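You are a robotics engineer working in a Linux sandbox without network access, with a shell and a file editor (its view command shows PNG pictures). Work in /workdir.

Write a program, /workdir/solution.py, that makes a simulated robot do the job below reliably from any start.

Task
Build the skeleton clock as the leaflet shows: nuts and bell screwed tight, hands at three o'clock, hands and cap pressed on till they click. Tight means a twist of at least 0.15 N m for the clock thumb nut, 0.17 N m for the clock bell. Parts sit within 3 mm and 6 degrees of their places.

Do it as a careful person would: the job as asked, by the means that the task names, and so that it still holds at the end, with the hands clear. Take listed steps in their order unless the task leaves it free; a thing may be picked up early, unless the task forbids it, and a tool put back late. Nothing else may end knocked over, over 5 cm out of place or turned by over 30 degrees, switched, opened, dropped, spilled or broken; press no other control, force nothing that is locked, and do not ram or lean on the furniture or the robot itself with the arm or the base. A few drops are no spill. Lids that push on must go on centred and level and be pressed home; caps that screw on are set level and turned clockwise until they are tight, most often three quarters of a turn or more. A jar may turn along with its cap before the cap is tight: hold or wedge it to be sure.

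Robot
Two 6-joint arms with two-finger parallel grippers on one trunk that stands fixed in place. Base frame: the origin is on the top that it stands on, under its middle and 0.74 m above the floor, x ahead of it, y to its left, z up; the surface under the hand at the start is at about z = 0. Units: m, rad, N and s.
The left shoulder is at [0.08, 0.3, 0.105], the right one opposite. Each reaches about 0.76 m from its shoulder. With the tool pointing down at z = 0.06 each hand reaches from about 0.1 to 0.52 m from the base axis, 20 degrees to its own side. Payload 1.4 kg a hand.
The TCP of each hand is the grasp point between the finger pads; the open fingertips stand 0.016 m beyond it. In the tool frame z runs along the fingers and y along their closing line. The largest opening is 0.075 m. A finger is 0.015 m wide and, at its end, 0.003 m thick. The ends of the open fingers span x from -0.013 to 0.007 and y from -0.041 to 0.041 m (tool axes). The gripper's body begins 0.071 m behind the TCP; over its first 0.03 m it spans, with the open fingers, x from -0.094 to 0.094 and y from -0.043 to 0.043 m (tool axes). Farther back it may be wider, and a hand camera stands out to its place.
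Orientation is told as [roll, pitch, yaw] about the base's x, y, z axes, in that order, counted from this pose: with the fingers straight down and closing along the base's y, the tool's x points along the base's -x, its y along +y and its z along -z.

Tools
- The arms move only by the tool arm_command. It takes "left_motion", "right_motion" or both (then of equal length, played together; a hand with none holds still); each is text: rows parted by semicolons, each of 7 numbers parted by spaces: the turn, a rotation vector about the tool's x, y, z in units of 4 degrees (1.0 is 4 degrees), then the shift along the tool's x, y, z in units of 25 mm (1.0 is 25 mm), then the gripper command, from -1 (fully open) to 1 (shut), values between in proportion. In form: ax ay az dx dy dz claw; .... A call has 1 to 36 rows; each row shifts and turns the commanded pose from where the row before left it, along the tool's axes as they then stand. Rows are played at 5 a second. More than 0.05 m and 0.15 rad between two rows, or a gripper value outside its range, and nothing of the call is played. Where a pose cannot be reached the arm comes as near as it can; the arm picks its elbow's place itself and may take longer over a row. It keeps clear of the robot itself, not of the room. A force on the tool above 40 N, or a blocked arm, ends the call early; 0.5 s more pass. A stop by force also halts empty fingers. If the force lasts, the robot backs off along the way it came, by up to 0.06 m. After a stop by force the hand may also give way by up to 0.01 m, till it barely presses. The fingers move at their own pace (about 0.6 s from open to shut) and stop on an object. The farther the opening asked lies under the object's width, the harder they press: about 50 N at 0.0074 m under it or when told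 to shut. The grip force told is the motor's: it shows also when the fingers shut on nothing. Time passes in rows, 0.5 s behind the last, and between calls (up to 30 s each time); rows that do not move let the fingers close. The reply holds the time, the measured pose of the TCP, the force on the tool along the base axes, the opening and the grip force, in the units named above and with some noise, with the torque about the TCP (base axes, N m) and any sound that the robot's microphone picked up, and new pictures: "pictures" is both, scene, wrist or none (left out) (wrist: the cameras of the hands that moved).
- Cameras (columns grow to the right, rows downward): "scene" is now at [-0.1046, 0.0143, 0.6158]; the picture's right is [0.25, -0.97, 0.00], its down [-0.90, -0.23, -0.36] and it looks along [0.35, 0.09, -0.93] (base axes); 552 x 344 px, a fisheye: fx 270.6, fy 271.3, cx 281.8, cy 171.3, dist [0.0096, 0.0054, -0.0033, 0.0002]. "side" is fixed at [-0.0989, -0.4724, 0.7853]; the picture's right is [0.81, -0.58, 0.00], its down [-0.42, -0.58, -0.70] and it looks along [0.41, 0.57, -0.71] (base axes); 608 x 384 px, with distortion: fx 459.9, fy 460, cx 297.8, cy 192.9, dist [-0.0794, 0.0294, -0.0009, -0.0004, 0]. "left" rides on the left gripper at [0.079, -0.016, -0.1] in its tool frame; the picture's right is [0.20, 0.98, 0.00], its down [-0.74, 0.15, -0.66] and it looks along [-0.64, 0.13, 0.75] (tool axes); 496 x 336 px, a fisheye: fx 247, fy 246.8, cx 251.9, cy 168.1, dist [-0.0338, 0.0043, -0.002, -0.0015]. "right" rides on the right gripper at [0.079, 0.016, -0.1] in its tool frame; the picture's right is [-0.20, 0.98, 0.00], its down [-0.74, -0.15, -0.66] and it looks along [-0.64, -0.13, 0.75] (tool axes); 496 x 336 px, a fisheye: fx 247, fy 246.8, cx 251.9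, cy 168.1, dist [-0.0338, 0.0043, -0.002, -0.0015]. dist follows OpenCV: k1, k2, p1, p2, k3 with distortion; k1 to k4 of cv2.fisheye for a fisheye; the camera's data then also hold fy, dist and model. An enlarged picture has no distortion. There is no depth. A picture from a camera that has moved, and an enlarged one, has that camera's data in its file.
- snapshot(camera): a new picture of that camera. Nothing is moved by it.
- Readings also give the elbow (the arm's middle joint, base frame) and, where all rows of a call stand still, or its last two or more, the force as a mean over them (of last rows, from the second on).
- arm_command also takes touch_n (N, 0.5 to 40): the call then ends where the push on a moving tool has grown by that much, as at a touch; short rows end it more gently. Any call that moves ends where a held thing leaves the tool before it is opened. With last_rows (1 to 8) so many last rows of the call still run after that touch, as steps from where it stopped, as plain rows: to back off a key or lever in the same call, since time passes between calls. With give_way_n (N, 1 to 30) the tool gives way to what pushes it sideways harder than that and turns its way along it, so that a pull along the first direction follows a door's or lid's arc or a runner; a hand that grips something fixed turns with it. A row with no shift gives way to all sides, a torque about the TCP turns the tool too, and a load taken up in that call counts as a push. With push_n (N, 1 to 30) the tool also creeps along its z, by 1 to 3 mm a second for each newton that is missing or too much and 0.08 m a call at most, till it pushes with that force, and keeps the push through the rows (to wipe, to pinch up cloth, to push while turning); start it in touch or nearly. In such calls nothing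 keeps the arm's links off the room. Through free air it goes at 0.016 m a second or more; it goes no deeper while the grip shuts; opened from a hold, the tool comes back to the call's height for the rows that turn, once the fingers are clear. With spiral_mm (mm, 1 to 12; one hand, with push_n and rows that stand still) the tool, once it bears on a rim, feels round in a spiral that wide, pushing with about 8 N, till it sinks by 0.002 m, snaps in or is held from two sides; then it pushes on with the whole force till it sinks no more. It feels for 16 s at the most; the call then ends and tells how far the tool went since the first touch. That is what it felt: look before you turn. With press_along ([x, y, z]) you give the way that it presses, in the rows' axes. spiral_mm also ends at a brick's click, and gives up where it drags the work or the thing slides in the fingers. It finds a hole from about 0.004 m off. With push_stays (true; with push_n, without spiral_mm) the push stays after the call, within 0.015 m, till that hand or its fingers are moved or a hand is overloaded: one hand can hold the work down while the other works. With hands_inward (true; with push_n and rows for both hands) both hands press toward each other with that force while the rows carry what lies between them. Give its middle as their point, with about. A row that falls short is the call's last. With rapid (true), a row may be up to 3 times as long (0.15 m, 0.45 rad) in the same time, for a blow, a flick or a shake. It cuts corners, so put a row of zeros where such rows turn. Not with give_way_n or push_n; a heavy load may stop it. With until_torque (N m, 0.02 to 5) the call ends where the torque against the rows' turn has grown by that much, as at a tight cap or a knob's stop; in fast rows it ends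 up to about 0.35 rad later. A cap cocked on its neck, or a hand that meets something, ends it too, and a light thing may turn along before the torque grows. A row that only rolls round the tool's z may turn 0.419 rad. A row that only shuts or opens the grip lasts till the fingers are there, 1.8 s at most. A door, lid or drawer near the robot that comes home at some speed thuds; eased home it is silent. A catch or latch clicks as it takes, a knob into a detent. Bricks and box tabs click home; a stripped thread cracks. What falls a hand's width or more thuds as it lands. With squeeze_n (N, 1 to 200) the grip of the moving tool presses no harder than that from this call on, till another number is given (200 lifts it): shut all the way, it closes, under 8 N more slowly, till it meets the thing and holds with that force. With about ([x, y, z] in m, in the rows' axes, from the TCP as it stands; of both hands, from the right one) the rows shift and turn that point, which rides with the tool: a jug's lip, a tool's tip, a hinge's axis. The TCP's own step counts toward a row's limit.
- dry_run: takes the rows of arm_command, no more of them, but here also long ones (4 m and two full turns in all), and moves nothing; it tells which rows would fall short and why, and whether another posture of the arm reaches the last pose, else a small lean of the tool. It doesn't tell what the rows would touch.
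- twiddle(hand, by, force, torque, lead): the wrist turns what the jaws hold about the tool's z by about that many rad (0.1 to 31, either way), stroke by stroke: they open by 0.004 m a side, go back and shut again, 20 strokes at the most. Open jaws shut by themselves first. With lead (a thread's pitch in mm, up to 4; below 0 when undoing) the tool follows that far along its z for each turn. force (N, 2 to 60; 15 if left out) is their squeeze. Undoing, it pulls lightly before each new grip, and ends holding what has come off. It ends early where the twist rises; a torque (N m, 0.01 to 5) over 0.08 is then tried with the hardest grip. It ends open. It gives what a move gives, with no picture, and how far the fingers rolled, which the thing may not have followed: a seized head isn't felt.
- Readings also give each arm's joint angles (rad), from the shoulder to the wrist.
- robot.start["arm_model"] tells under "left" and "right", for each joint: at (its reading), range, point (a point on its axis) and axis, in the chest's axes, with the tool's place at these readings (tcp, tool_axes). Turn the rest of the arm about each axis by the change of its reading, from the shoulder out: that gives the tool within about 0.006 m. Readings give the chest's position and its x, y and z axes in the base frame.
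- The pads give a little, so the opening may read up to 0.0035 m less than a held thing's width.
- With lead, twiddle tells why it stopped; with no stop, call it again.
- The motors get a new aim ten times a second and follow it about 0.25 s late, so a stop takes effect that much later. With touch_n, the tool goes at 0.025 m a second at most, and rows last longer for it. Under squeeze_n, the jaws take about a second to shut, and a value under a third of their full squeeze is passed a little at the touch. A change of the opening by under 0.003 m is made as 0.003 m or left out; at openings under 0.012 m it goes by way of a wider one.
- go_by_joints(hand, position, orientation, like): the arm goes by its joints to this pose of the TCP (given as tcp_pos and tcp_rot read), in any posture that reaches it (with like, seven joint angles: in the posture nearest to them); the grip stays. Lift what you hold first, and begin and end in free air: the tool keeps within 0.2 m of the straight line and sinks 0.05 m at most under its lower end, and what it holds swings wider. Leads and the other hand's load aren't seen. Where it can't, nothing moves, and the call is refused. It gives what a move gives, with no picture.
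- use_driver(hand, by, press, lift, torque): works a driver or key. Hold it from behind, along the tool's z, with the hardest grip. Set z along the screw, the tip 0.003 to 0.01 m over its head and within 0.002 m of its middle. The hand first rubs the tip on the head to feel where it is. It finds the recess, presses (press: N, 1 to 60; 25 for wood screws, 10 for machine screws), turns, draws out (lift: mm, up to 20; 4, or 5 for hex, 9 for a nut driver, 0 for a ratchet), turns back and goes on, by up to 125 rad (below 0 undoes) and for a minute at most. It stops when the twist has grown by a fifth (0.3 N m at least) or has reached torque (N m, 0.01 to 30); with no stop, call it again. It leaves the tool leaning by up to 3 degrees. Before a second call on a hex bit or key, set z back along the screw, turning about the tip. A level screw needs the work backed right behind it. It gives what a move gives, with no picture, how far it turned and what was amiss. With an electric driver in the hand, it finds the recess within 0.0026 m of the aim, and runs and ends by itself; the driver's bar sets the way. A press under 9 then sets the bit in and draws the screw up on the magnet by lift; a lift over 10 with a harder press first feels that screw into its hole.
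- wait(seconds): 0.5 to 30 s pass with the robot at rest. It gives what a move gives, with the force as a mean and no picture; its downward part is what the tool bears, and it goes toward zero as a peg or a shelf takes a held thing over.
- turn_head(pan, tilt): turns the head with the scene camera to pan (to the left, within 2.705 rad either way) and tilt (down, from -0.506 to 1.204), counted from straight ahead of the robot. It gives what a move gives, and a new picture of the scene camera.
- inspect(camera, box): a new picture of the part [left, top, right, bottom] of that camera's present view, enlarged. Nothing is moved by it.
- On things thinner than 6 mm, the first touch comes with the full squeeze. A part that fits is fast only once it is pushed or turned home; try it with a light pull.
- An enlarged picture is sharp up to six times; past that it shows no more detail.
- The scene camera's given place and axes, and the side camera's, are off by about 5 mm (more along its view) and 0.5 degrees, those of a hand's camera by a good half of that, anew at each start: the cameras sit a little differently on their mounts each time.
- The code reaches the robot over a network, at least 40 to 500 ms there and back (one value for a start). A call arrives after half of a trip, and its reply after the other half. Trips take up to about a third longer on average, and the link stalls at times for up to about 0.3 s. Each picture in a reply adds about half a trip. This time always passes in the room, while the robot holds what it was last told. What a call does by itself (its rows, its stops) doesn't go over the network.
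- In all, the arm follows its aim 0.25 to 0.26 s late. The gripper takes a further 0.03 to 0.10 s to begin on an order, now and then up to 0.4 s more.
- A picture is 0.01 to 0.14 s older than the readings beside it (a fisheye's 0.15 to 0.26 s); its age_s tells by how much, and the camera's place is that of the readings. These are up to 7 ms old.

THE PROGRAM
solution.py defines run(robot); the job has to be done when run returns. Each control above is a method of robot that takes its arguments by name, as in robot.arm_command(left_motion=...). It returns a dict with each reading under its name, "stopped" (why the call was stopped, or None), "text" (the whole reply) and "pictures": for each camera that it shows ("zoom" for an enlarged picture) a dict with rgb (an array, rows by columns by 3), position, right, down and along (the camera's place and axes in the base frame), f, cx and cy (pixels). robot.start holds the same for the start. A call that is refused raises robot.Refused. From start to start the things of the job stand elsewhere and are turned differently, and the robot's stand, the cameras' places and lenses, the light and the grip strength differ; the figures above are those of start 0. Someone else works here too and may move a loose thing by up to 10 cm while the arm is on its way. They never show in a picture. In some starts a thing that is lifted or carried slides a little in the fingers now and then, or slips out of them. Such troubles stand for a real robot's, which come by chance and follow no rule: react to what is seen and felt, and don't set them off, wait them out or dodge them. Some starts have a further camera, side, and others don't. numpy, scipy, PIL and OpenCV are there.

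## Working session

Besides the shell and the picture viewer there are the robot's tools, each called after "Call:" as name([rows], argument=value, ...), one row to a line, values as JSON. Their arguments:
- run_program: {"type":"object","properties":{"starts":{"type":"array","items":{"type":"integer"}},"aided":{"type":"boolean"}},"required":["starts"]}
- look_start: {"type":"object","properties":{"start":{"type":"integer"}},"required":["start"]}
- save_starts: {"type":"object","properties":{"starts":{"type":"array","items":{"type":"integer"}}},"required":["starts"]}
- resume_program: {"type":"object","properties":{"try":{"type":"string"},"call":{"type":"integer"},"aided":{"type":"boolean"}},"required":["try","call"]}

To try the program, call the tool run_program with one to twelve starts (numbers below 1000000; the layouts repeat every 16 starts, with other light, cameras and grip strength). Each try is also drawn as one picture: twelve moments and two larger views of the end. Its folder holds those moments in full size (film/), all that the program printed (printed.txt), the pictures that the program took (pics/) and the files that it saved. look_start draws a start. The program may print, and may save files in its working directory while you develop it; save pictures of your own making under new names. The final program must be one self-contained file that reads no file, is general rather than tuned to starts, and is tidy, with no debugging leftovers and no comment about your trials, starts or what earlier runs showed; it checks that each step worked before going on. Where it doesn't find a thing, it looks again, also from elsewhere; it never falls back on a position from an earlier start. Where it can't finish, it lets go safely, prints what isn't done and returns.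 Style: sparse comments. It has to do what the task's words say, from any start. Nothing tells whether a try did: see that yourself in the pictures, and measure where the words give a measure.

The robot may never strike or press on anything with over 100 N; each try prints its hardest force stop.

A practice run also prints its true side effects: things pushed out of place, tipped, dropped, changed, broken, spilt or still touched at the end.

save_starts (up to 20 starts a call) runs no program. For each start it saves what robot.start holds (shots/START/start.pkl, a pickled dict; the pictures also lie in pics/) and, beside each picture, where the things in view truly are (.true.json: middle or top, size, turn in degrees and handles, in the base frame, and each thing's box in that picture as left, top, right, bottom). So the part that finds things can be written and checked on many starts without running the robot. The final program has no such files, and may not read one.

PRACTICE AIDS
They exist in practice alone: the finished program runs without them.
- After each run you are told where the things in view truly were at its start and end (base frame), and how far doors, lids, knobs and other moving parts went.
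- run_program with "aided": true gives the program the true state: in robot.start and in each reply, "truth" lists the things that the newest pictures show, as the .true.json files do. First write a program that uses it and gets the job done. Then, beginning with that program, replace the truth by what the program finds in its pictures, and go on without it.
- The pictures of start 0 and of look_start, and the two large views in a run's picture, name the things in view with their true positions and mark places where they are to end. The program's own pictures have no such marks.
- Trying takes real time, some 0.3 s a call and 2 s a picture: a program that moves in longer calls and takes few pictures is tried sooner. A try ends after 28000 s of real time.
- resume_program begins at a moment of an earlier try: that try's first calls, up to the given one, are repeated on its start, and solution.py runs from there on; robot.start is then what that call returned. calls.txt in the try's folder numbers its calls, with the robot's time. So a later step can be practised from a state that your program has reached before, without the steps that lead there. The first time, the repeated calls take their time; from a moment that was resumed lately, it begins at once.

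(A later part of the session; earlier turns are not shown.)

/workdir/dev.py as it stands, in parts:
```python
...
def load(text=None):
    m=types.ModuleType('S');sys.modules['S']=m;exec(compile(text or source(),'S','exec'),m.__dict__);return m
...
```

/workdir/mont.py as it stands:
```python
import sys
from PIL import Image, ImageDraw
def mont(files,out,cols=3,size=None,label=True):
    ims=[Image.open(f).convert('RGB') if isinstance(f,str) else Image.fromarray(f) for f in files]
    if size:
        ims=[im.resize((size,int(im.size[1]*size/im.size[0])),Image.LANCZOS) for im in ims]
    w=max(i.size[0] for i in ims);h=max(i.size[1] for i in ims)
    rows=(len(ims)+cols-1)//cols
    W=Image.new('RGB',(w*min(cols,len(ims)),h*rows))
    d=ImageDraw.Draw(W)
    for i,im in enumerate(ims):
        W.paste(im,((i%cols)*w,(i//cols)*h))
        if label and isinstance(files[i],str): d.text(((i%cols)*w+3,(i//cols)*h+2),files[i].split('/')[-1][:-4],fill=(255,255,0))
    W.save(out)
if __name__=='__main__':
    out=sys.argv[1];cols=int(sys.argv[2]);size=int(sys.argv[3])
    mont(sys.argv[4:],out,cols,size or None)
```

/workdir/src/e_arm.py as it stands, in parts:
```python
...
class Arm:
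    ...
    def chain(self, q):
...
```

View /workdir/runs/041_start48/film.png

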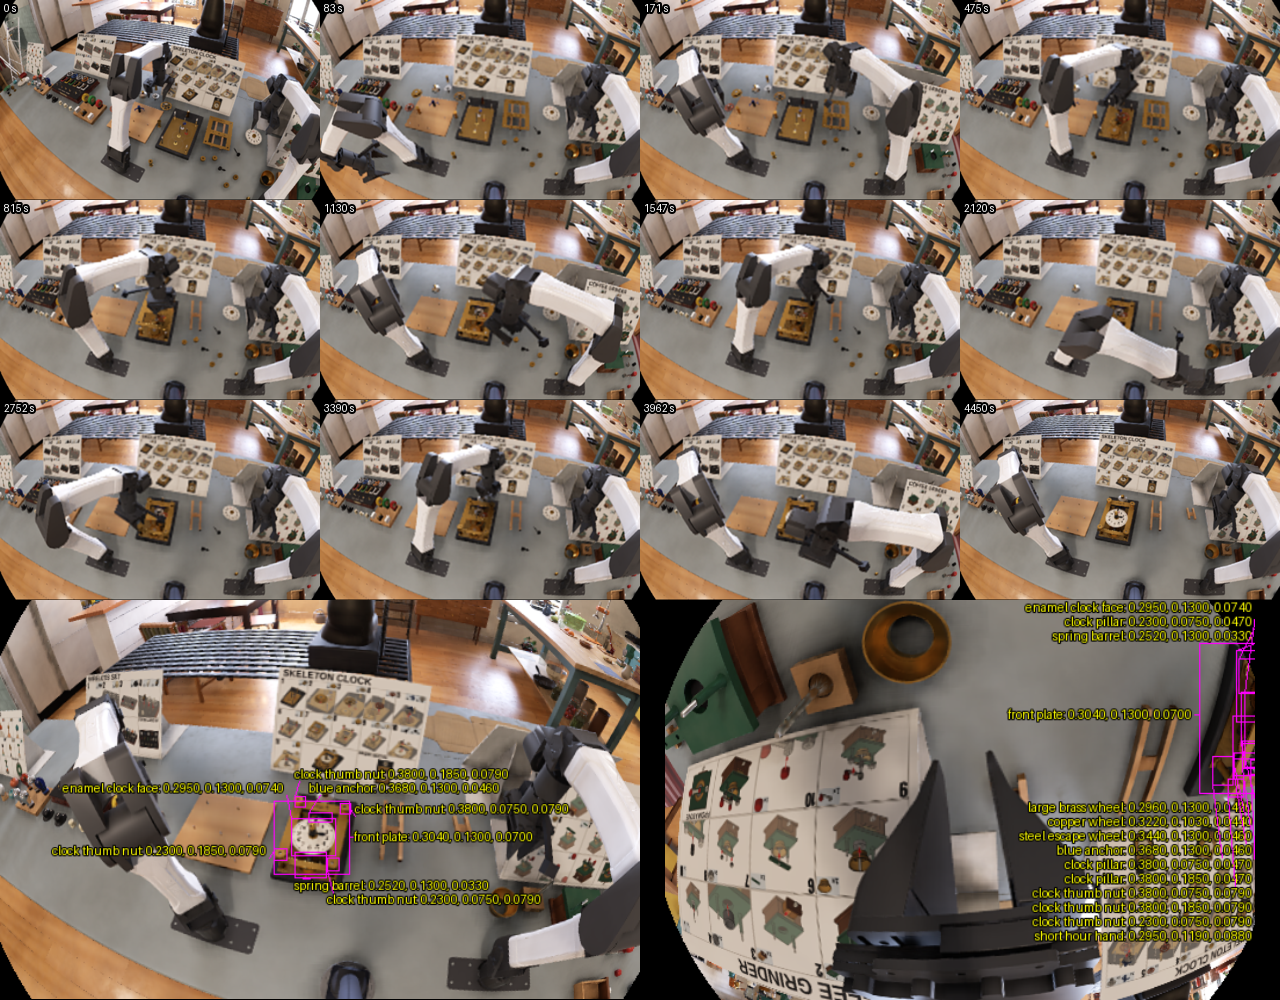

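```bash
cd /workdir; python - <<'E'
import dev,dbg,numpy as np
S=dev.load()
b=dbg.load('runs/041_start48/ck_00_144.pkl');a=b.left
print(a.limits.T,a.points,a.zero)
for q3 in (0,.2,.3,.4,.5,.6,.7,.8,1,1.3):
    q=np.array([0,1.05-.5*(q3-.4),q3,1.32,1.57,0]);M,p,ax=a.chain(q)
    J=np.vstack([np.cross(ax,M[:3,3]-p).T/1000,ax.T]);F=np.linalg.inv(J.T)
    print(q3,'reach %.0f'%np.linalg.norm(p[3]-p[1]),'N per Nm',np.linalg.norm(F[:3],axis=0))
E
sed -n '/checkpoint 14/,/checkpoint 15/p' runs/041_start48/out.txt | grep -v "_base\|miss\|_hold\|_locate" | cut -c1-165 | awk 'NR<28 || NR%6==0' | head -70
```

```text
[[-2.58 -1.54  0.03 -1.54  0.03 -2.06]
 [ 3.02  2.06  3.05  1.54  3.11  2.06]] [[ 60.2 299.9  64. ]
 [ 80.2 299.8 104.9]
 [190.1 299.3 345. ]
 [442.1 298.2 357.4]
 [482.1 298.  283.7]
 [442.8 297.9 248.1]] [0.   0.43 1.33 1.37 1.56 0.01]
0 reach 513 N per Nm [ 1.91 15.95 32.42 16.7   1.03  1.6 ]
0.2 reach 516 N per Nm [  1.92  95.48 195.37  99.93   0.87   1.71]
0.3 reach 516 N per Nm [  1.93  62.81 128.5   65.74   0.79   1.77]
0.4 reach 515 N per Nm [ 1.95 23.72 48.39 24.83  0.71  1.82]
0.5 reach 512 N per Nm [ 1.98 14.71 29.86 15.4   0.62  1.88]
0.6 reach 508 N per Nm [ 2.01 10.74 21.63 11.24  0.54  1.93]
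0.7 reach 503 N per Nm [ 2.04  8.52 16.99  8.92  0.45  1.99]
0.8 reach 496 N per Nm [ 2.08  7.13 14.02  7.46  0.36  2.05]
1 reach 480 N per Nm [ 2.19  5.5  10.44  5.75  0.16  2.18]
1.3 reach 446 N per Nm [2.41 4.34 7.66 4.54 0.19 2.41]
== checkpoint 14 1393 t=2886 cpu=247
plan bell [474. 427.  19.] 0.74 tilt 1 merit 0.74
pick left bell [474. 427.  19.] tilt 1 waist 0 lean -0.20 merit 0.93
   1407 shut tip [472.9 426.7 23.2] lag [9.1 -9.8 6.1] F [0.1 -0.4 3.1] M [-0.10 0.08 0.03] gap 15.4 
   1422 entered 8.5 tip [414.7 131.1 85.1] lag [5.9 -3.8 4.3] F [-0.8 -0.1 2.0] M [0.05 -0.01 0.08] gap 15.4 
   1423 lowered -0.8 tip [412.2 130.5 70.7] lag [7.8 -2.7 3.9] F [-1.6 0.7 4.1] M [-0.11 0.13 -0.02] gap 15.4 
   1428_seated bell 0.85/345 [-0.3 -0.1 -1.0 -0.1 0.1 -0.0] tilt0
   1435 turned z 47.3 tip [411.5 128.6 71.0] lag [9.8 0.8 -2.5] F [4.1 -2.8 -0.7] M [-0.06 -0.01 0.08] gap 15.5 
   1442 turned z 47.6 tip [411.1 127.9 70.9] lag [8.0 0.0 -2.3] F [-0.2 -0.9 1.1] M [-0.02 -0.17 0.07] gap 15.4 
   1449 turned z 47.3 tip [410.7 127.4 73.4] lag [9.6 -0.1 -0.3] F [6.0 -4.0 2.8] M [-0.08 -0.08 0.05] gap 15.4 
   1456 turned z 46.7 tip [410.8 127.6 70.0] lag [7.7 -0.3 -2.1] F [6.2 -4.0 2.1] M [0.00 -0.16 0.08] gap 15.5 
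   1463 turned z 46.3 tip [411.1 128.8 70.4] lag [9.5 -1.8 -2.4] F [4.2 -3.4 -0.6] M [0.04 0.04 0.10] gap 15.4 
   1470 turned z 45.6 tip [411.4 128.5 69.0] lag [-0.0 0.0 0.0] F [-1.1 1.0 0.1] M [-0.04 0.05 -0.18] gap 15.4 stopped in row 17 (left hand): the torqu
   1472 tighten 0.31 tip [411.0 127.7 69.3] lag [0.3 1.0 0.3] F [-3.8 2.0 0.1] M [0.04 0.02 -0.06] gap 15.5 
   1473 tighten 0.31 tip [410.9 127.3 69.4] lag [0.4 1.3 0.3] F [0.9 -0.5 0.8] M [-0.01 0.02 0.18] gap 15.5 
   1474 tighten 0.31 tip [410.8 127.0 69.0] lag [0.6 1.6 -0.1] F [6.8 -4.0 5.5] M [0.12 0.05 0.35] gap 15.4 
   1475 tighten 0.31 tip [411.1 126.8 69.0] lag [1.0 1.5 -0.2] F [-8.6 4.3 0.2] M [0.01 -0.11 0.28] gap 15.4 
   1476 tighten 0.31 tip [410.9 127.1 69.2] lag [0.8 1.4 0.1] F [7.4 -3.8 4.4] M [0.03 0.04 0.31] gap 15.4 
   1477 tighten 0.31 tip [411.0 127.3 68.8] lag [0.8 1.2 -0.3] F [-6.1 2.8 0.2] M [0.03 -0.10 0.23] gap 15.4 
   1478 tighten 0.31 tip [410.9 127.2 68.9] lag [1.0 1.2 -0.2] F [1.0 -0.3 1.6] M [0.00 -0.06 0.32] gap 15.5 
   1479 tighten 0.31 tip [410.8 127.2 69.0] lag [0.9 1.2 -0.1] F [-3.8 2.1 0.4] M [0.02 -0.03 0.23] gap 15.5 
   1480 tighten 0.31 tip [410.6 127.4 69.0] lag [0.8 1.1 -0.1] F [4.0 -2.5 3.0] M [-0.01 -0.04 0.22] gap 15.5 
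   1481 tighten 0.31 tip [410.7 127.4 68.9] lag [0.9 1.0 -0.2] F [0.8 -0.3 1.6] M [0.05 -0.05 0.28] gap 15.5 
   1482 tighten 0.31 tip [410.6 127.4 68.9] lag [1.0 1.1 -0.2] F [-1.8 0.6 0.3] M [-0.01 -0.06 0.24] gap 15.5 
   1483 tighten 0.31 tip [410.6 127.3 68.8] lag [1.1 1.0 -0.3] F [5.1 -3.0 4.6] M [0.01 -0.06 0.26] gap 15.5 
   EVENT 1490 None stopped in row 16 (left hand): the held thing left the tool; the commanded pose  [438. 118.  89.]
   1491 turned z 45.0 tip [426.2 121.7 70.1] lag [0.0 0.0 0.0] F [-0.5 0.2 0.1] M [0.00 -0.01 -0.09] gap 0.0 
   1495 tighten 0.31 tip [425.9 120.7 69.9] lag [0.1 -0.4 -0.3] F [-6.3 3.3 -2.0] M [0.03 -0.08 0.09] gap 0.0 
   1501 tighten 0.31 tip [425.7 119.6 69.3] lag [-0.2 -2.3 -0.9] F [8.3 -3.7 2.6] M [0.07 -0.02 0.07] gap 0.0 
   1512 tighten 0.31 tip [412.8 131.0 69.0] lag [0.2 0.0 -0.2] F [-5.3 1.4 -0.0] M [0.04 -0.05 0.28] gap 15.4 
   1518 tighten 0.31 tip [413.5 130.2 69.0] lag [0.2 0.7 -0.2] F [-6.8 2.7 -0.2] M [0.06 0.03 0.28] gap 15.5 
   1531 tighten 0.31 tip [412.7 130.5 67.6] lag [-0.3 0.0 -0.0] F [7.5 -3.3 4.2] M [0.06 0.09 -0.04] gap 15.4 
   1537 tighten 0.31 tip [413.6 130.2 67.4] lag [0.1 0.5 -0.3] F [-8.1 3.8 0.2] M [-0.03 -0.11 0.23] gap 15.5 
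   1549 turned z 45.0 tip [410.9 128.4 69.8] lag [0.0 0.1 -0.7] F [-0.1 -0.1 -2.3] M [-0.02 -0.09 0.23] gap 15.4 
   1562 tighten 0.31 tip [423.4 117.5 71.1] lag [0.2 -0.9 0.9] F [-6.4 3.7 -1.7] M [-0.03 -0.03 0.07] gap 0.0 
   1568 tighten 0.31 tip [422.8 116.6 71.0] lag [-0.2 -2.8 0.9] F [-2.8 1.8 -1.4] M [0.05 -0.06 0.03] gap 0.0 
   1585 tighten 0.38 tip [412.6 130.3 70.9] lag [-0.4 0.0 -0.3] F [-1.7 0.2 0.8] M [0.08 0.09 0.30] gap 15.4 
   1591 tighten 0.38 tip [414.1 130.5 71.1] lag [1.0 0.5 -0.2] F [-8.3 3.0 0.1] M [0.08 0.06 0.31] gap 15.5 
   1603 turned z 45.0 tip [425.1 120.1 70.3] lag [0.0 -0.0 -0.0] F [-4.8 2.6 -2.6] M [0.00 -0.03 -0.07] gap 0.0 
   1610 tighten 0.38 tip [424.7 118.7 70.7] lag [0.3 -1.7 0.3] F [6.2 -2.4 2.7] M [0.05 0.03 0.05] gap 0.0 
   1616 tighten 0.38 tip [423.1 116.4 69.8] lag [0.0 -1.8 -0.5] F [3.2 -1.7 -0.3] M [0.09 -0.01 0.06] gap 0.0 
   1629 tighten 0.38 tip [413.5 130.5 68.0] lag [0.4 0.3 -0.1] F [-8.9 3.9 0.1] M [0.00 -0.07 0.23] gap 15.4 
   1635 tighten 0.38 tip [414.5 129.8 67.8] lag [0.9 0.8 -0.4] F [-8.2 3.7 0.2] M [0.05 -0.02 0.24] gap 15.5 
   1660 tighten 0.43 tip [411.8 128.9 71.1] lag [-0.3 0.1 -0.1] F [-9.2 3.7 0.1] M [-0.04 -0.09 0.29] gap 15.4 
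   1666 tighten 0.43 tip [412.9 129.2 71.3] lag [0.7 0.5 -0.0] F [-0.3 0.0 -0.1] M [0.08 0.05 0.29] gap 15.5 
   1678 turned z 44.8 tip [425.5 120.6 69.7] lag [-0.0 -0.0 -0.0] F [-5.0 2.4 -2.6] M [-0.01 -0.07 -0.06] gap 0.0 
   1685 tighten 0.43 tip [425.0 119.2 69.0] lag [-0.0 -1.6 -0.8] F [3.8 -2.0 0.9] M [0.01 -0.07 0.07] gap 0.0 
   1691 tighten 0.43 tip [423.4 116.5 68.8] lag [0.3 -1.7 -1.1] F [-5.2 3.0 -3.1] M [0.00 -0.04 0.06] gap 0.0 
   1708 tighten 0.38 tip [414.3 131.5 66.8] lag [0.1 0.2 -0.2] F [-8.8 3.0 -0.1] M [0.03 -0.01 0.22] gap 15.4 
   1714 tighten 0.38 tip [415.2 130.8 66.9] lag [0.5 0.7 -0.1] F [-8.8 4.1 0.1] M [-0.07 -0.10 0.25] gap 15.5 
   1744 turned z 45.4 tip [411.4 130.0 70.9] lag [-2.1 -1.0 0.4] F [6.0 -3.6 4.5] M [-0.05 0.02 0.21] gap 15.4 
   1780 turned z 45.1 tip [426.7 123.6 70.4] lag [0.0 0.0 -0.0] F [4.1 -1.7 2.2] M [-0.01 0.04 -0.05] gap 0.0 
   1787 tighten 0.45 tip [426.6 121.9 69.3] lag [0.1 -1.4 -1.1] F [0.8 0.5 -2.0] M [0.01 -0.07 0.06] gap 0.0 
   1793 tighten 0.45 tip [425.3 119.4 70.8] lag [0.2 -1.6 0.4] F [2.3 -0.8 1.3] M [-0.03 -0.06 0.04] gap 0.0 
   1805 tighten 0.45 tip [412.9 129.8 69.5] lag [-0.2 0.6 0.2] F [-8.4 3.7 -0.3] M [-0.04 0.02 0.21] gap 15.4 
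   1811 tighten 0.45 tip [414.3 129.7 69.3] lag [1.0 1.0 -0.1] F [-8.4 4.3 0.1] M [-0.04 -0.13 0.25] gap 15.5 
```

```bash
cd /workdir; sed -n '/checkpoint 09/,/checkpoint 11/p' runs/041_start53/out.txt | grep -v "_base" | cut -c1-160 | awk '/_locate/{next} {print}' | head -95
```

```text
== checkpoint 09 443 t=708 cpu=93
plan front plate [380. -61.  18.] 0.88 tilt 0 merit 0.51
pick left front plate [380. -61.  18.] tilt 0 waist 0 lean 0.25 merit 0.96
   455 shut tip [378.1 -61.7 15.4] lag [-2.2 0.7 -1.5] F [6.8 -6.6 0.1] M [0.10 0.00 -0.05] gap 23.7 
   0457_hold front  0.81/610 [0.2 0.2 1.2 -0.2 0.0 0.1] tilt1
   0459_hold front  0.84/607 [0.5 0.1 0.1 -0.1 0.0 -0.0] tilt1
   0460_hold front  0.80/514 [-0.0 -0.1 0.1 0.0 -0.0 -0.0] tilt1
   miss [-4.16  3.36 52.8 ] [1.01 0.37 0.65]
   0462_hold front  0.80/528 [-0.0 -0.0 -0.0 -0.0 -0.0 0.0] tilt1
   miss [-0.29  0.93 49.1 ] [-0.12 -0.01 -0.03]
   0464_hold front  0.80/534 [0.0 0.1 0.0 0.0 -0.0 -0.0] tilt0
   miss [-0.09 -0.4  46.25] [ 0.14 -0.08  0.15]
   0466_hold front  0.81/548 [0.0 0.0 0.0 0.0 0.0 -0.1] tilt0
   miss [ 0.77 -0.52 35.57] [0.19 0.04 0.  ]
   466 entered 8.4 tip [309.5 126.9 102.6] lag [-3.3 3.2 1.1] F [0.1 -0.6 -0.3] M [0.11 0.10 0.07] gap 23.7 
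   467 lowered -0.6 tip [308.7 127.2 86.4] lag [-3.7 3.1 0.6] F [2.9 -2.3 -0.8] M [0.16 0.12 0.05] gap 23.7 
   0468_hold front  0.78/543 [-0.0 -0.0 -0.1 0.0 -0.0 0.0] tilt1
   miss [ 0.59 -0.04 19.5 ] [ 0.02  0.2  -0.03]
   0470_hold front  0.81/547 [-0.0 0.0 0.1 -0.0 -0.1 0.0] tilt1
   miss [-0.14  0.55 15.34] [0.11 0.19 0.02]
   0472_hold front  0.80/549 [0.0 0.0 0.0 0.0 0.0 -0.0] tilt1
   miss [ 0.02  0.45 15.24] [0.04 0.15 0.01]
   0474_hold front  0.78/560 [0.0 0.0 0.0 -0.0 0.0 -0.0] tilt1
   miss [-0.28 -0.16  5.64] [-0.14 -0.11 -0.14]
   474 entered 7.4 tip [307.5 125.6 72.4] lag [-3.4 3.9 0.7] F [3.2 -1.1 -0.8] M [0.06 0.12 0.02] gap 23.7 
   476 lowered 2.0 tip [306.9 126.3 67.7] lag [-0.4 1.0 2.0] F [-1.4 1.3 4.0] M [-0.20 -0.27 0.00] gap 23.7 
   TRUE 478 front plate [305 130  72] tilt 1 yaw -90.0
   0481_seated front  0.85/649 [-0.1 -0.2 1.3 0.3 -1.1 -0.4] tilt1
== checkpoint 10 481 t=755 cpu=97
plan thumb nut [110. 133.   8.] 0.76 tilt 1 merit 0.82
pick left thumb nut [110. 133.   8.] tilt 1 waist 0 lean 0.25 merit 0.96
   493 shut tip [108.5 127.3 6.2] lag [-0.6 -1.2 0.1] F [-0.5 -1.1 0.7] M [0.08 -0.02 0.05] gap 22.8 
   0495_hold thumb  0.91/112 [-0.6 -0.1 0.5 -0.8 0.2 -0.0] tilt2
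   0497_hold thumb  0.96/112 [-0.4 0.1 0.3 0.1 0.1 0.0] tilt0
   0498_hold thumb  0.93/113 [0.2 -0.2 -0.3 0.1 0.3 -0.0] tilt1
   miss [ 0.17  3.03 12.17] [1.01 0.92 1.18]
   0500_hold thumb  0.91/114 [0.4 -0.1 -0.4 0.1 -0.0 -0.0] tilt1
   miss [-0.67 -2.63  8.68] [ 0.1  -0.21 -0.29]
   0502_hold thumb  0.91/115 [0.4 -0.1 -0.3 -0.1 -0.0 -0.0] tilt1
   miss [0.07 0.27 5.86] [-0.01 -0.19 -0.07]
   0504_hold thumb  0.87/115 [0.0 0.1 -0.2 0.8 0.8 -0.0] tilt1
   miss [ 1.24 -0.12 -0.99] [ 0.32  0.74 -0.09]
   504 entered 5.0 tip [393.7 69.5 83.5] lag [0.1 -0.2 1.7] F [0.7 -1.0 4.2] M [0.07 0.00 0.13] gap 22.5 
   TRUE 506 ck thumb nut [380  75  85] tilt 0 yaw 142.0
   0509_seated thumb  0.85/149 [0.6 0.0 -0.3 0.6 0.5 0.0] tilt0
   516 turned z 78.7 tip [391.4 69.1 83.9] lag [1.2 3.6 0.6] F [4.4 -4.4 6.6] M [-0.12 -0.02 0.09] gap 22.3 
   522 turned z 78.9 tip [392.0 70.4 85.5] lag [0.4 -0.4 -1.1] F [5.8 -5.4 2.3] M [-0.01 -0.12 0.11] gap 23.0 
   529 turned z 78.1 tip [392.1 69.8 84.0] lag [2.1 1.4 -0.9] F [5.1 -5.3 2.7] M [-0.12 -0.17 0.06] gap 22.3 
   536 turned z 77.9 tip [391.4 68.8 82.9] lag [0.6 -0.9 -1.3] F [6.6 -4.9 2.0] M [-0.10 -0.03 0.11] gap 23.0 
   542 turned z 77.4 tip [392.0 70.0 83.6] lag [1.1 -0.2 -0.9] F [6.1 -4.8 2.6] M [-0.09 -0.07 0.11] gap 22.5 
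   548 turned z 76.8 tip [392.8 69.3 83.0] lag [0.0 0.0 0.0] F [-7.2 6.7 0.3] M [0.02 0.17 -0.18] gap 22.5 stopped in row 22 (left hand): the torqu
   550 tighten 0.32 tip [392.0 68.6 83.1] lag [0.5 1.0 0.1] F [5.4 -3.9 3.0] M [-0.02 0.08 -0.01] gap 22.3 
   551 tighten 0.32 tip [392.8 69.3 82.9] lag [0.0 0.2 -0.2] F [-1.9 0.4 -0.1] M [0.05 -0.18 0.20] gap 22.3 
   552 tighten 0.32 tip [392.3 68.9 82.9] lag [0.3 0.8 -0.2] F [4.6 -4.5 3.3] M [0.05 -0.23 0.29] gap 22.3 
   553 tighten 0.32 tip [391.8 68.2 82.8] lag [0.9 1.4 -0.4] F [1.2 -2.2 1.2] M [0.07 -0.27 0.30] gap 22.3 
   554 tighten 0.32 tip [391.7 68.1 82.8] lag [0.9 1.5 -0.4] F [7.2 -5.5 4.4] M [0.03 0.10 0.38] gap 22.3 
   555 tighten 0.32 tip [391.4 67.9 82.6] lag [1.1 1.6 -0.5] F [-5.6 3.6 0.0] M [-0.06 -0.18 0.37] gap 22.3 
   0560_seated thumb  0.66/149 [0.6 -0.3 2.5 -0.8 -0.4 -0.0] tilt1
   EVENT 567 None stopped in row 15 (left hand): the held thing left the tool; the commanded pose  [398.  75.  96.]
   568 turned z 76.2 tip [408.9 58.1 80.6] lag [-0.0 0.0 0.0] F [0.4 -0.4 0.3] M [-0.01 0.01 0.04] gap 0.0 
   570 tighten 0.36 tip [409.2 58.3 80.8] lag [0.2 -0.8 0.1] F [-6.3 3.9 -3.3] M [0.03 -0.07 0.08] gap 0.0 
   571 tighten 0.36 tip [408.6 57.5 81.3] lag [0.3 -0.5 0.6] F [-5.9 3.9 -2.3] M [0.02 -0.08 0.06] gap 0.0 
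   572 tighten 0.36 tip [408.5 57.2 81.2] lag [0.4 -0.8 0.6] F [-0.2 0.8 1.1] M [0.05 0.01 0.09] gap 0.0 
   573 tighten 0.36 tip [408.4 57.0 80.0] lag [0.3 -1.1 -0.7] F [7.7 -5.4 3.4] M [0.02 0.01 0.10] gap 0.0 
   574 tighten 0.36 tip [408.1 56.6 80.6] lag [0.5 -1.3 -0.1] F [-4.4 3.8 -2.2] M [0.07 0.03 0.10] gap 0.0 
   575 tighten 0.36 tip [407.9 56.5 81.7] lag [0.4 -1.7 1.0] F [-5.2 3.5 -2.9] M [0.02 -0.09 0.06] gap 0.0 
   576 tighten 0.36 tip [407.8 55.6 80.2] lag [0.7 -1.5 -0.6] F [1.4 -0.2 -0.7] M [-0.01 -0.02 0.05] gap 0.0 
   577 tighten 0.36 tip [407.9 56.0 80.3] lag [0.6 -2.5 -0.5] F [4.0 -2.9 0.7] M [0.01 -0.04 0.08] gap 0.0 
   578 tighten 0.36 tip [406.9 55.1 80.2] lag [0.5 -1.9 -0.5] F [-5.2 3.7 -3.2] M [0.02 -0.09 0.05] gap 0.0 
   579 tighten 0.36 tip [406.4 54.6 80.0] lag [0.4 -1.9 -0.7] F [0.8 -0.5 -0.7] M [-0.06 -0.01 0.01] gap 0.0 
   580 tighten 0.36 tip [405.7 54.3 79.4] lag [0.1 -1.8 -1.3] F [6.7 -4.9 1.8] M [0.00 -0.06 0.05] gap 0.0 
   581 tighten 0.36 tip [405.4 53.8 79.4] lag [0.3 -1.7 -1.4] F [3.3 -2.7 0.3] M [0.01 -0.06 0.05] gap 0.0 
   587 turned z 76.2 tip [392.6 71.4 82.0] lag [0.0 0.0 0.0] F [-0.2 0.3 0.5] M [-0.09 -0.19 -0.39] gap 22.1 stopped in row 3 (left hand): the torque
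   589 tighten 0.36 tip [392.6 71.3 81.9] lag [-0.0 0.2 -0.1] F [0.7 -0.2 0.0] M [-0.02 -0.03 -0.07] gap 22.1 
   590 tighten 0.36 tip [392.7 71.3 81.9] lag [0.0 0.3 -0.2] F [-8.2 4.1 0.0] M [-0.01 -0.11 0.18] gap 22.1 
   591 tighten 0.36 tip [392.7 70.4 82.0] lag [-0.8 0.6 0.1] F [-5.7 2.6 0.0] M [0.03 0.07 0.29] gap 22.1 
   592 tighten 0.36 tip [393.3 71.4 81.7] lag [0.4 0.8 -0.3] F [-9.1 4.2 0.5] M [0.03 -0.12 0.31] gap 22.1 
   593 tighten 0.36 tip [392.9 70.9 81.8] lag [-0.2 0.6 -0.2] F [-5.4 2.5 -0.2] M [0.10 0.03 0.42] gap 22.1 
   594 tighten 0.36 tip [393.1 71.1 81.9] lag [0.0 0.7 -0.2] F [-8.7 4.2 -0.2] M [-0.09 -0.20 0.30] gap 22.1 
   595 tighten 0.36 tip [393.1 71.0 81.9] lag [-0.0 0.8 -0.2] F [-5.4 2.0 -0.2] M [0.17 0.09 0.45] gap 22.3 
   596 tighten 0.36 tip [393.1 70.8 82.1] lag [-0.1 0.8 0.1] F [-5.4 2.0 -0.1] M [0.06 0.02 0.44] gap 22.3 
   0600_seated thumb  0.75/149 [0.6 0.3 1.6 0.5 -0.3 -0.0] tilt0
   607 turned z 75.8 tip [392.7 70.9 80.1] lag [-0.0 0.0 0.0] F [5.6 -3.9 4.6] M [-0.09 -0.16 -0.21] gap 22.5 stopped in row 3 (left hand): the torque
   609 tighten 0.36 tip [392.6 70.7 80.1] lag [-0.2 0.0 -0.0] F [-3.6 2.9 -0.0] M [-0.15 -0.09 0.06] gap 22.3 
   610 tighten 0.36 tip [392.6 70.5 80.1] lag [-0.3 0.1 -0.0] F [-2.3 1.1 -0.0] M [-0.01 -0.06 0.18] gap 22.3 
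   611 tighten 0.36 tip [392.6 70.4 80.1] lag [-0.5 0.1 -0.0] F [-2.7 1.7 0.2] M [0.11 0.03 0.43] gap 22.3 
   612 tighten 0.36 tip [392.7 70.7 80.2] lag [-0.1 0.0 -0.0] F [-1.6 0.5 2.2] M [0.17 -0.02 0.45] gap 22.3 
   0616_seated thumb  0.78/149 [0.8 0.2 1.8 0.4 -0.3 -0.0] tilt0
NOT FAST
== checkpoint 11 616 t=1013 cpu=105
```

```bash
cd /workdir; head -8 runs/041_start53/out.txt | cut -c1-600; sed -n '/checkpoint 17/,$p' runs/041_start53/out.txt | grep -v "_base" | uniq | cut -c1-150 | head -40; python mont.py v/a.png 3 500 runs/041_start53/0481_seated.jpg runs/041_start53/0474_hold.jpg runs/041_start53/0600_seated.jpg runs/041_start53/0457_hold.jpg $(ls runs/041_start53/*_base.jpg | awk 'NR%40==0' | tail -2)
```

```text
   no go: there is no clear way
   no go: there is no clear way
   no go: there is no clear way
   no go: there is no clear way
   no go: there is no clear way
   0151_examine bell 0.67/0 [-3.0 1.6 2.5 -0.2 -0.0 -44.9] tilt1
   0151_examine bell 0.67/0 [-3.0 1.6 2.5 -0.2 -0.0 -44.9] tilt1
   0151_examine bell 0.67/0 [-3.0 1.6 2.5 -0.2 -0.0 -44.9] tilt1
== checkpoint 17 1594 t=3012 cpu=380
plan minute hand [ 296. -168.    8.] 0.89 tilt 1 merit 0.0
   bare [130.   5.   0.] 2054 0.0
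pick right minute hand [ 296. -168.    8.] tilt 1 waist 0 lean 0.10 merit 0.93
   1600_locate minute 0.83/230 [-1.1 0.4 -0.1 0.6 -0.3 -0.1] tilt0
   1602_locate minute 0.78/194 [-0.5 -0.2 0.1 0.0 0.0 -0.1] tilt0
   1606_locate minute 0.87/170 [0.2 0.4 0.8 -0.0 -0.0 -0.2] tilt0
   1607 shut tip [298.7 -166.5 6.4] lag [-4.1 -4.4 0.0] F [-0.1 -0.2 2.2] M [0.05 0.07 0.02] gap 13.8 
   1609_hold minute 0.67/120 [0.3 0.9 -0.1 -0.1 0.2 1.7] tilt1
put [130.   5.   0.] tilt 0 lean 0.12 merit 0.93
   1611_hold minute 0.64/120 [-0.6 0.1 -0.1 0.0 -0.1 0.2] tilt1
   1613 set down tip [132.3 7.4 8.4] lag [-0.0 0.0 -0.0] F [-1.7 -6.4 -0.1] M [-0.01 0.00 -0.07] gap 13.8 stopped in row 2 (right hand): the force
   1616_locate minute 0.63/235 [-0.1 -0.2 0.5 -0.4 0.0 -0.0] tilt0
plan minute hand [132.   7.  11.] 1.0 tilt 0 merit 0.7
pick left minute hand [132.   7.  11.] tilt 0 waist 0 lean 0.25 merit 0.98
   1620_locate minute 0.63/239 [4.1 0.6 -2.4 -0.0 -0.0 -0.3] tilt0
   1624_locate minute 0.67/229 [-0.6 -0.3 0.8 -0.1 -0.0 1.4] tilt0
   1628_locate minute 0.70/212 [-0.4 -0.2 -0.5 -0.0 0.0 0.4] tilt0
   1629 shut tip [136.2 6.2 8.4] lag [-4.6 -4.0 -1.2] F [-1.3 5.0 0.6] M [-0.02 0.05 -0.04] gap 13.8 
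   1631_hold minute 0.89/92 [0.3 0.0 0.4 -0.3 -0.2 0.1] tilt1
   1633_hold minute 0.86/91 [-0.1 0.2 0.2 -0.2 -0.0 0.8] tilt1
   1634_hold minute 0.88/87 [0.3 -0.2 -0.3 -0.2 -0.3 3.3] tilt1
   miss [ 3.06  7.05 23.27] [1.   0.59 4.74]
   1636_hold minute 0.87/87 [0.3 -0.1 -0.3 -0.3 -0.2 -0.1] tilt1
   miss [-1.53 -2.07 25.1 ] [-0.42 -0.37 -0.45]
   1638_hold minute 0.81/88 [0.1 -0.0 -0.1 0.1 0.7 -1.8] tilt0
   miss [ 0.15  0.55 21.21] [-0.18  0.67 -2.23]
   1640_hold minute 0.87/89 [-0.2 -0.0 0.2 -0.0 -0.3 -0.1] tilt1
   miss [ 0.85  0.18 21.71] [ 0.15 -0.38 -0.14]
   1642_hold minute 0.83/88 [0.1 0.0 -0.1 0.1 0.2 2.4] tilt0
   miss [-0.26  0.28 20.28] [-0.    0.22  2.49]
   1644_hold minute 0.88/89 [0.0 0.0 0.1 -0.1 -0.5 -2.5] tilt1
   miss [ 0.26 -0.24 21.63] [-0.23 -0.4  -2.61]
   1646_hold minute 0.83/87 [0.3 -0.1 -0.3 -0.1 -0.2 2.2] tilt1
   miss [-0.34 -0.49 20.88] [ 0.42 -0.33  2.79]
   1648_hold minute 0.77/87 [-0.1 -0.0 -0.0 0.2 0.3 -0.8] tilt0
   miss [ 0.47  0.11 21.27] [-0.29  0.28 -1.01]
   1650_hold minute 0.85/89 [0.1 -0.0 -0.1 0.1 0.1 -0.7] tilt0
   miss [-0.65  0.56 20.3 ] [ 0.09  0.28 -0.97]
   1652_hold minute 0.80/87 [0.0 -0.0 -0.1 -0.1 0.3 1.5] tilt0
```

View /workdir/v/a.png

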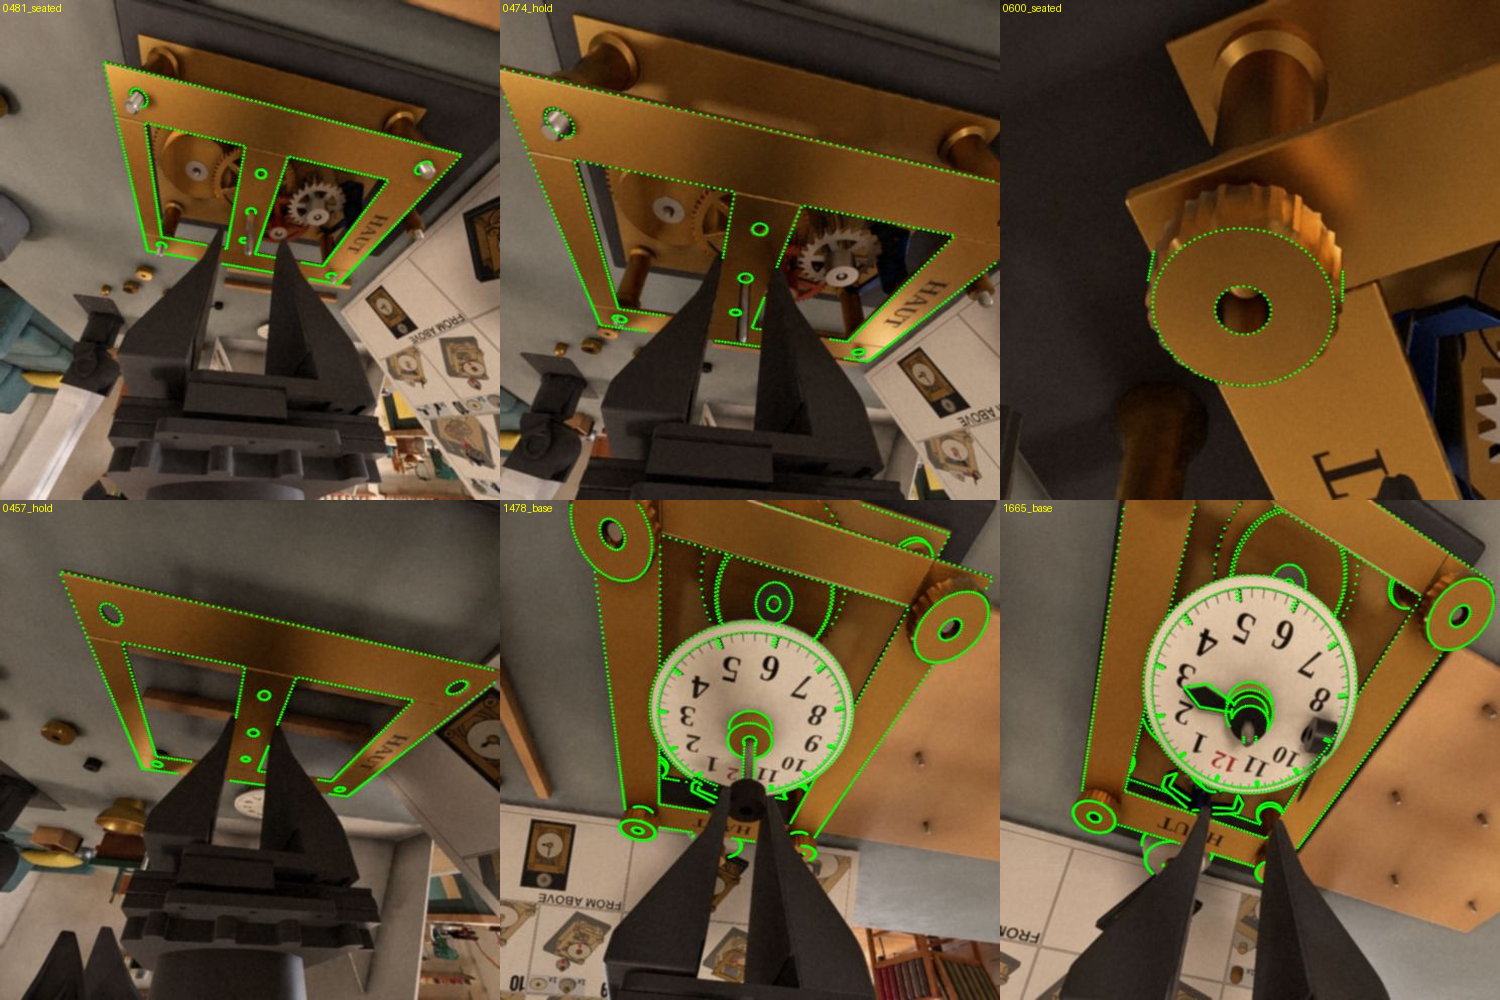

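```bash
cd /workdir; sed -n '/checkpoint 17/,$p' runs/041_start53/out.txt | grep -v "_base\|_hold" | uniq | cut -c1-150 | sed -n '24,62p'; sed -n '/checkpoint 16/,/checkpoint 17/p' runs/041_start53/out.txt | grep -v "_base\|_hold\|miss" | uniq | cut -c1-150 | head -50
```

```text
   miss [-0.34 -0.49 20.88] [ 0.42 -0.33  2.79]
   miss [ 0.47  0.11 21.27] [-0.29  0.28 -1.01]
   miss [-0.65  0.56 20.3 ] [ 0.09  0.28 -0.97]
   miss [-0.13  0.27 20.99] [-0.19  0.2   1.59]
   miss [-0.88  1.36 14.61] [ 0.04 -0.23 -0.94]
   1655 entered 4.4 tip [306.5 128.6 115.2] lag [0.0 -0.1 -0.0] F [-2.0 1.2 7.2] M [0.02 -0.04 0.01] gap 13.8 stopped in row 3 (left hand): the force 
   1656 lowered 15.5 tip [306.5 128.3 115.1] lag [-0.0 0.0 0.0] F [-4.7 3.2 -3.9] M [-0.03 -0.05 -0.03] gap 13.8 stopped in row 2 (left hand): the for
   1660_seated minute 0.37/224 [0.1 -0.3 -0.9 0.4 0.3 0.1] tilt0
   1663_seated minute 0.38/235 [-0.2 -0.1 -1.2 -0.1 2.1 -30.5] tilt2
   1666_seated minute 0.34/234 [-0.2 -0.5 0.3 0.5 0.4 0.6] tilt0
   1669_seated minute 0.36/246 [-0.1 -0.5 -0.7 -0.4 0.3 -0.6] tilt1
   1687_examine minute 0.29/0 [-15.5 -0.2 10.2 -178.4 -6.8 3.6] tilt134
   1706_examine minute -0.00/0 [-8.1 0.6 10.9 178.2 -0.5 2.6] tilt122
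   1713_examine minute 0.56/0 [-11.7 -6.8 -7.8 96.6 21.6 -24.6] tilt111
   1719_examine minute 0.39/0 [-6.2 -11.6 16.0 -178.7 -1.7 5.9] tilt58
   1725_examine minute 0.30/0 [-9.9 0.6 -0.5 -6.0 -2.2 1.9] tilt102
Searching for the minute hand.
   no go: there is no clear way
   1795_examine minute 0.55/0 [0.2 -3.9 -11.1 -1.0 -4.3 -37.0] tilt117
   1801_examine minute 0.46/0 [21.6 12.6 9.9 -13.1 -3.7 66.2] tilt114
   1808_examine minute -0.18/0 [10.1 -0.6 10.8 176.9 0.7 0.6] tilt130
   1814_examine minute 0.30/0 [-0.4 -7.3 5.4 141.9 -7.6 -106.1] tilt124
   1824_examine minute -0.09/0 [0.7 0.5 0.3 1.8 -1.4 -1.7] tilt89
   1830_examine minute 0.58/0 [-0.6 16.3 2.4 6.0 10.9 24.5] tilt58
plan minute hand [223. 181.  13.] 0.58 tilt 58 merit 0.0
   1836_examine minute 0.55/0 [2.5 0.8 -1.4 0.2 -5.6 2.7] tilt64
Trying again: there is no way to take the minute hand.
   1839_seated minute 0.38/237 [-0.5 -0.1 0.3 0.4 0.7 0.9] tilt0
   1842_seated minute 0.39/225 [0.0 -0.7 -0.8 0.7 0.6 1.5] tilt0
   1845_seated minute 0.35/241 [0.0 -0.4 -0.6 2.2 0.3 29.1] tilt2
   1863_examine minute 0.41/0 [-14.8 -0.7 -0.0 -0.1 0.7 -0.6] tilt47
   1882_examine minute -0.12/0 [-6.9 -0.5 11.1 178.7 4.0 -4.2] tilt129
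   1889_examine minute 0.48/0 [25.6 15.2 1.9 -19.8 175.7 -2.8] tilt66
   1895_examine minute 0.59/0 [3.6 -0.4 21.7 2.3 -169.6 0.5] tilt118
plan minute hand [230. 138.  19.] 0.59 tilt 118 merit 0.0
   1901_examine minute 0.56/0 [0.9 -1.4 -0.1 -0.3 -1.5 4.3] tilt116
Trying again: there is no way to take the minute hand.
plan minute hand [230. 139.  18.] 0.56 tilt 116 merit 0.0
   1907_examine minute 0.58/0 [20.3 23.0 20.8 -26.4 173.1 -4.2] tilt69
== checkpoint 16 1195 t=2288 cpu=189
plan hour hand [ 218. -204.    8.] 0.93 tilt 1 merit 0.0
   bare [115.   5.   0.] 1027 0.0
pick right hour hand [ 218. -204.    8.] tilt 1 waist 0 lean -0.05 merit 0.98
   1201_locate hour h 0.81/223 [-0.4 -0.3 0.5 0.2 0.8 0.4] tilt0
   1205_locate hour h 0.75/223 [-0.4 -0.3 0.1 -0.0 -0.0 -0.4] tilt0
   1208_locate hour h 0.77/222 [0.3 0.5 -0.2 -0.1 0.0 0.0] tilt0
   1209 shut tip [217.2 -203.0 6.3] lag [-2.1 3.0 0.9] F [0.1 0.5 3.0] M [-0.10 0.00 0.02] gap 13.8 
put [115.   5.   0.] tilt 0 lean -0.04 merit 0.84
   1215 set down tip [118.5 2.6 8.9] lag [0.0 0.0 -0.0] F [0.8 2.8 -0.4] M [-0.04 0.01 -0.01] gap 13.8 stopped in row 2 (right hand): the force
   TRUE 1216 rt hour hand [98  4  5] tilt 0 yaw -175.0
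   1218_locate hour h 0.75/223 [-1.6 -0.3 -1.0 -0.9 -0.1 3.0] tilt0
plan hour hand [120.   3.  11.] 1.0 tilt 0 merit 0.6
pick left hour hand [120.   3.  11.] tilt 0 waist 0 lean 0.25 merit 0.94
   1223_locate hour h 0.74/206 [-2.4 -0.1 -1.6 0.3 -0.1 -0.9] tilt0
   1225_locate hour h 0.68/203 [-0.3 -0.0 0.5 0.0 0.2 -0.2] tilt0
   1231_locate hour h 0.72/201 [0.6 0.4 0.2 0.1 -0.4 0.7] tilt0
   1232 shut tip [122.4 2.8 8.7] lag [2.9 1.9 -1.2] F [-1.4 4.0 1.4] M [-0.08 -0.04 -0.06] gap 13.8 
   1245 entered 7.9 tip [308.2 127.5 110.0] lag [-0.8 3.5 0.6] F [1.2 -1.5 2.4] M [0.09 0.04 0.07] gap 13.8 
   1246 lowered 0.7 tip [308.1 127.3 88.6] lag [-0.3 3.3 1.1] F [-1.0 -1.1 2.5] M [0.08 0.09 0.06] gap 13.8 
   TRUE 1248 rt hour hand [295 119  90] tilt 0 yaw -90.0
   1251_seated hour h 0.74/193 [0.2 -0.4 0.4 -0.4 -0.2 0.0] tilt1
   1254_locate hour h 0.70/220 [1.7 -0.6 0.1 0.5 0.2 -0.9] tilt0
   1256_locate hour h 0.67/215 [-0.9 -0.2 0.4 -0.0 0.0 0.1] tilt0
   1260 pressed 10 None tip [309.3 126.0 94.1] lag [0.0 -0.1 -1.2] F [-1.3 0.3 11.2] M [-0.01 0.00 0.02] gap 7.6 
   1261 pressed 15 None tip [309.4 126.0 93.8] lag [-0.1 -0.1 -1.6] F [-1.6 -0.0 16.6] M [-0.22 -0.12 0.04] gap 7.6 
   1262 pressed 20 None tip [309.2 126.0 93.1] lag [-0.5 -0.0 -2.4] F [-1.8 -0.3 21.0] M [-0.12 -0.05 0.02] gap 7.6 
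   1263 pressed 25 None tip [308.0 126.6 89.3] lag [-2.5 0.2 -5.7] F [-1.4 -0.8 23.7] M [-0.17 -0.12 0.02] gap 7.6 
   1264 pressed 30 None tip [307.7 127.2 88.3] lag [-3.3 -0.1 -6.6] F [-1.6 -0.5 30.7] M [-0.20 -0.19 0.08] gap 7.6 
   EVENT 1265 None stopped in row 6 (left hand): the force on the tool passed its limit at 42 N (th [298. 142. 108.]
   1265 pressed None None tip [309.4 125.8 94.1] lag [-0.0 -0.0 0.0] F [-5.0 2.5 15.2] M [-0.12 -0.14 0.03] gap 7.6 stopped in row 6 (left hand): the 
   1271_seated hour h 0.74/201 [0.8 -0.0 -1.0 -0.9 -0.4 -4.1] tilt1
plan hour hand [308. 127.  90.] 1.0 tilt 1 merit 0.61
pick left hour hand [308. 127.  90.] tilt 1 waist 0 lean 0.25 merit 0.98
   1274_locate hour h 0.63/223 [0.8 1.0 -1.0 0.1 0.6 -1.4] tilt0
   1278_locate hour h 0.64/224 [0.2 -0.4 0.3 0.1 0.1 -0.5] tilt0
   1282_locate hour h 0.64/215 [-1.6 1.0 -1.0 -0.1 -0.0 0.2] tilt0
   1284 shut tip [310.2 127.2 87.7] lag [-4.0 -1.0 -4.6] F [2.2 -3.2 4.2] M [0.03 0.10 0.05] gap 14.7 
   1299 entered 7.0 tip [309.7 126.6 110.6] lag [-2.4 -1.8 -3.4] F [-0.3 -0.4 2.6] M [0.11 0.03 0.03] gap 14.7 
   1300 lowered -0.1 tip [309.9 127.0 87.4] lag [-2.6 -2.4 -3.6] F [0.9 -1.8 5.5] M [0.00 0.12 0.08] gap 14.7 
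   1305_seated hour h 0.73/162 [0.2 0.6 -0.9 -0.5 0.8 89.9] tilt0
plan hour hand [308. 126.  91.] 1.0 tilt 0 merit 0.6
pick left hour hand [308. 126.  91.] tilt 0 waist 0 lean 0.25 merit 0.97
   1308_locate hour h 0.63/203 [1.8 1.1 -1.5 0.2 0.2 0.3] tilt0
   1310_locate hour h 0.62/202 [-0.5 0.0 0.4 0.0 0.0 2.2] tilt0
   1313_locate hour h 0.61/201 [-0.6 -0.5 0.1 -0.0 0.0 -1.1] tilt0
   1315 shut tip [311.0 127.8 88.3] lag [-3.1 -2.4 -5.4] F [2.2 -2.7 2.1] M [0.05 0.04 0.04] gap 13.8 
   1333 entered 8.6 tip [309.0 125.9 109.1] lag [1.2 0.8 2.2] F [3.5 -2.7 2.7] M [0.03 0.05 -0.01] gap 13.8 
   1334 lowered 0.6 tip [308.2 125.0 88.3] lag [2.6 1.9 2.5] F [0.7 -0.2 2.6] M [-0.03 0.09 -0.06] gap 13.8 
   TRUE 1336 rt hour hand [284 131  90] tilt 0 yaw 178.0
```

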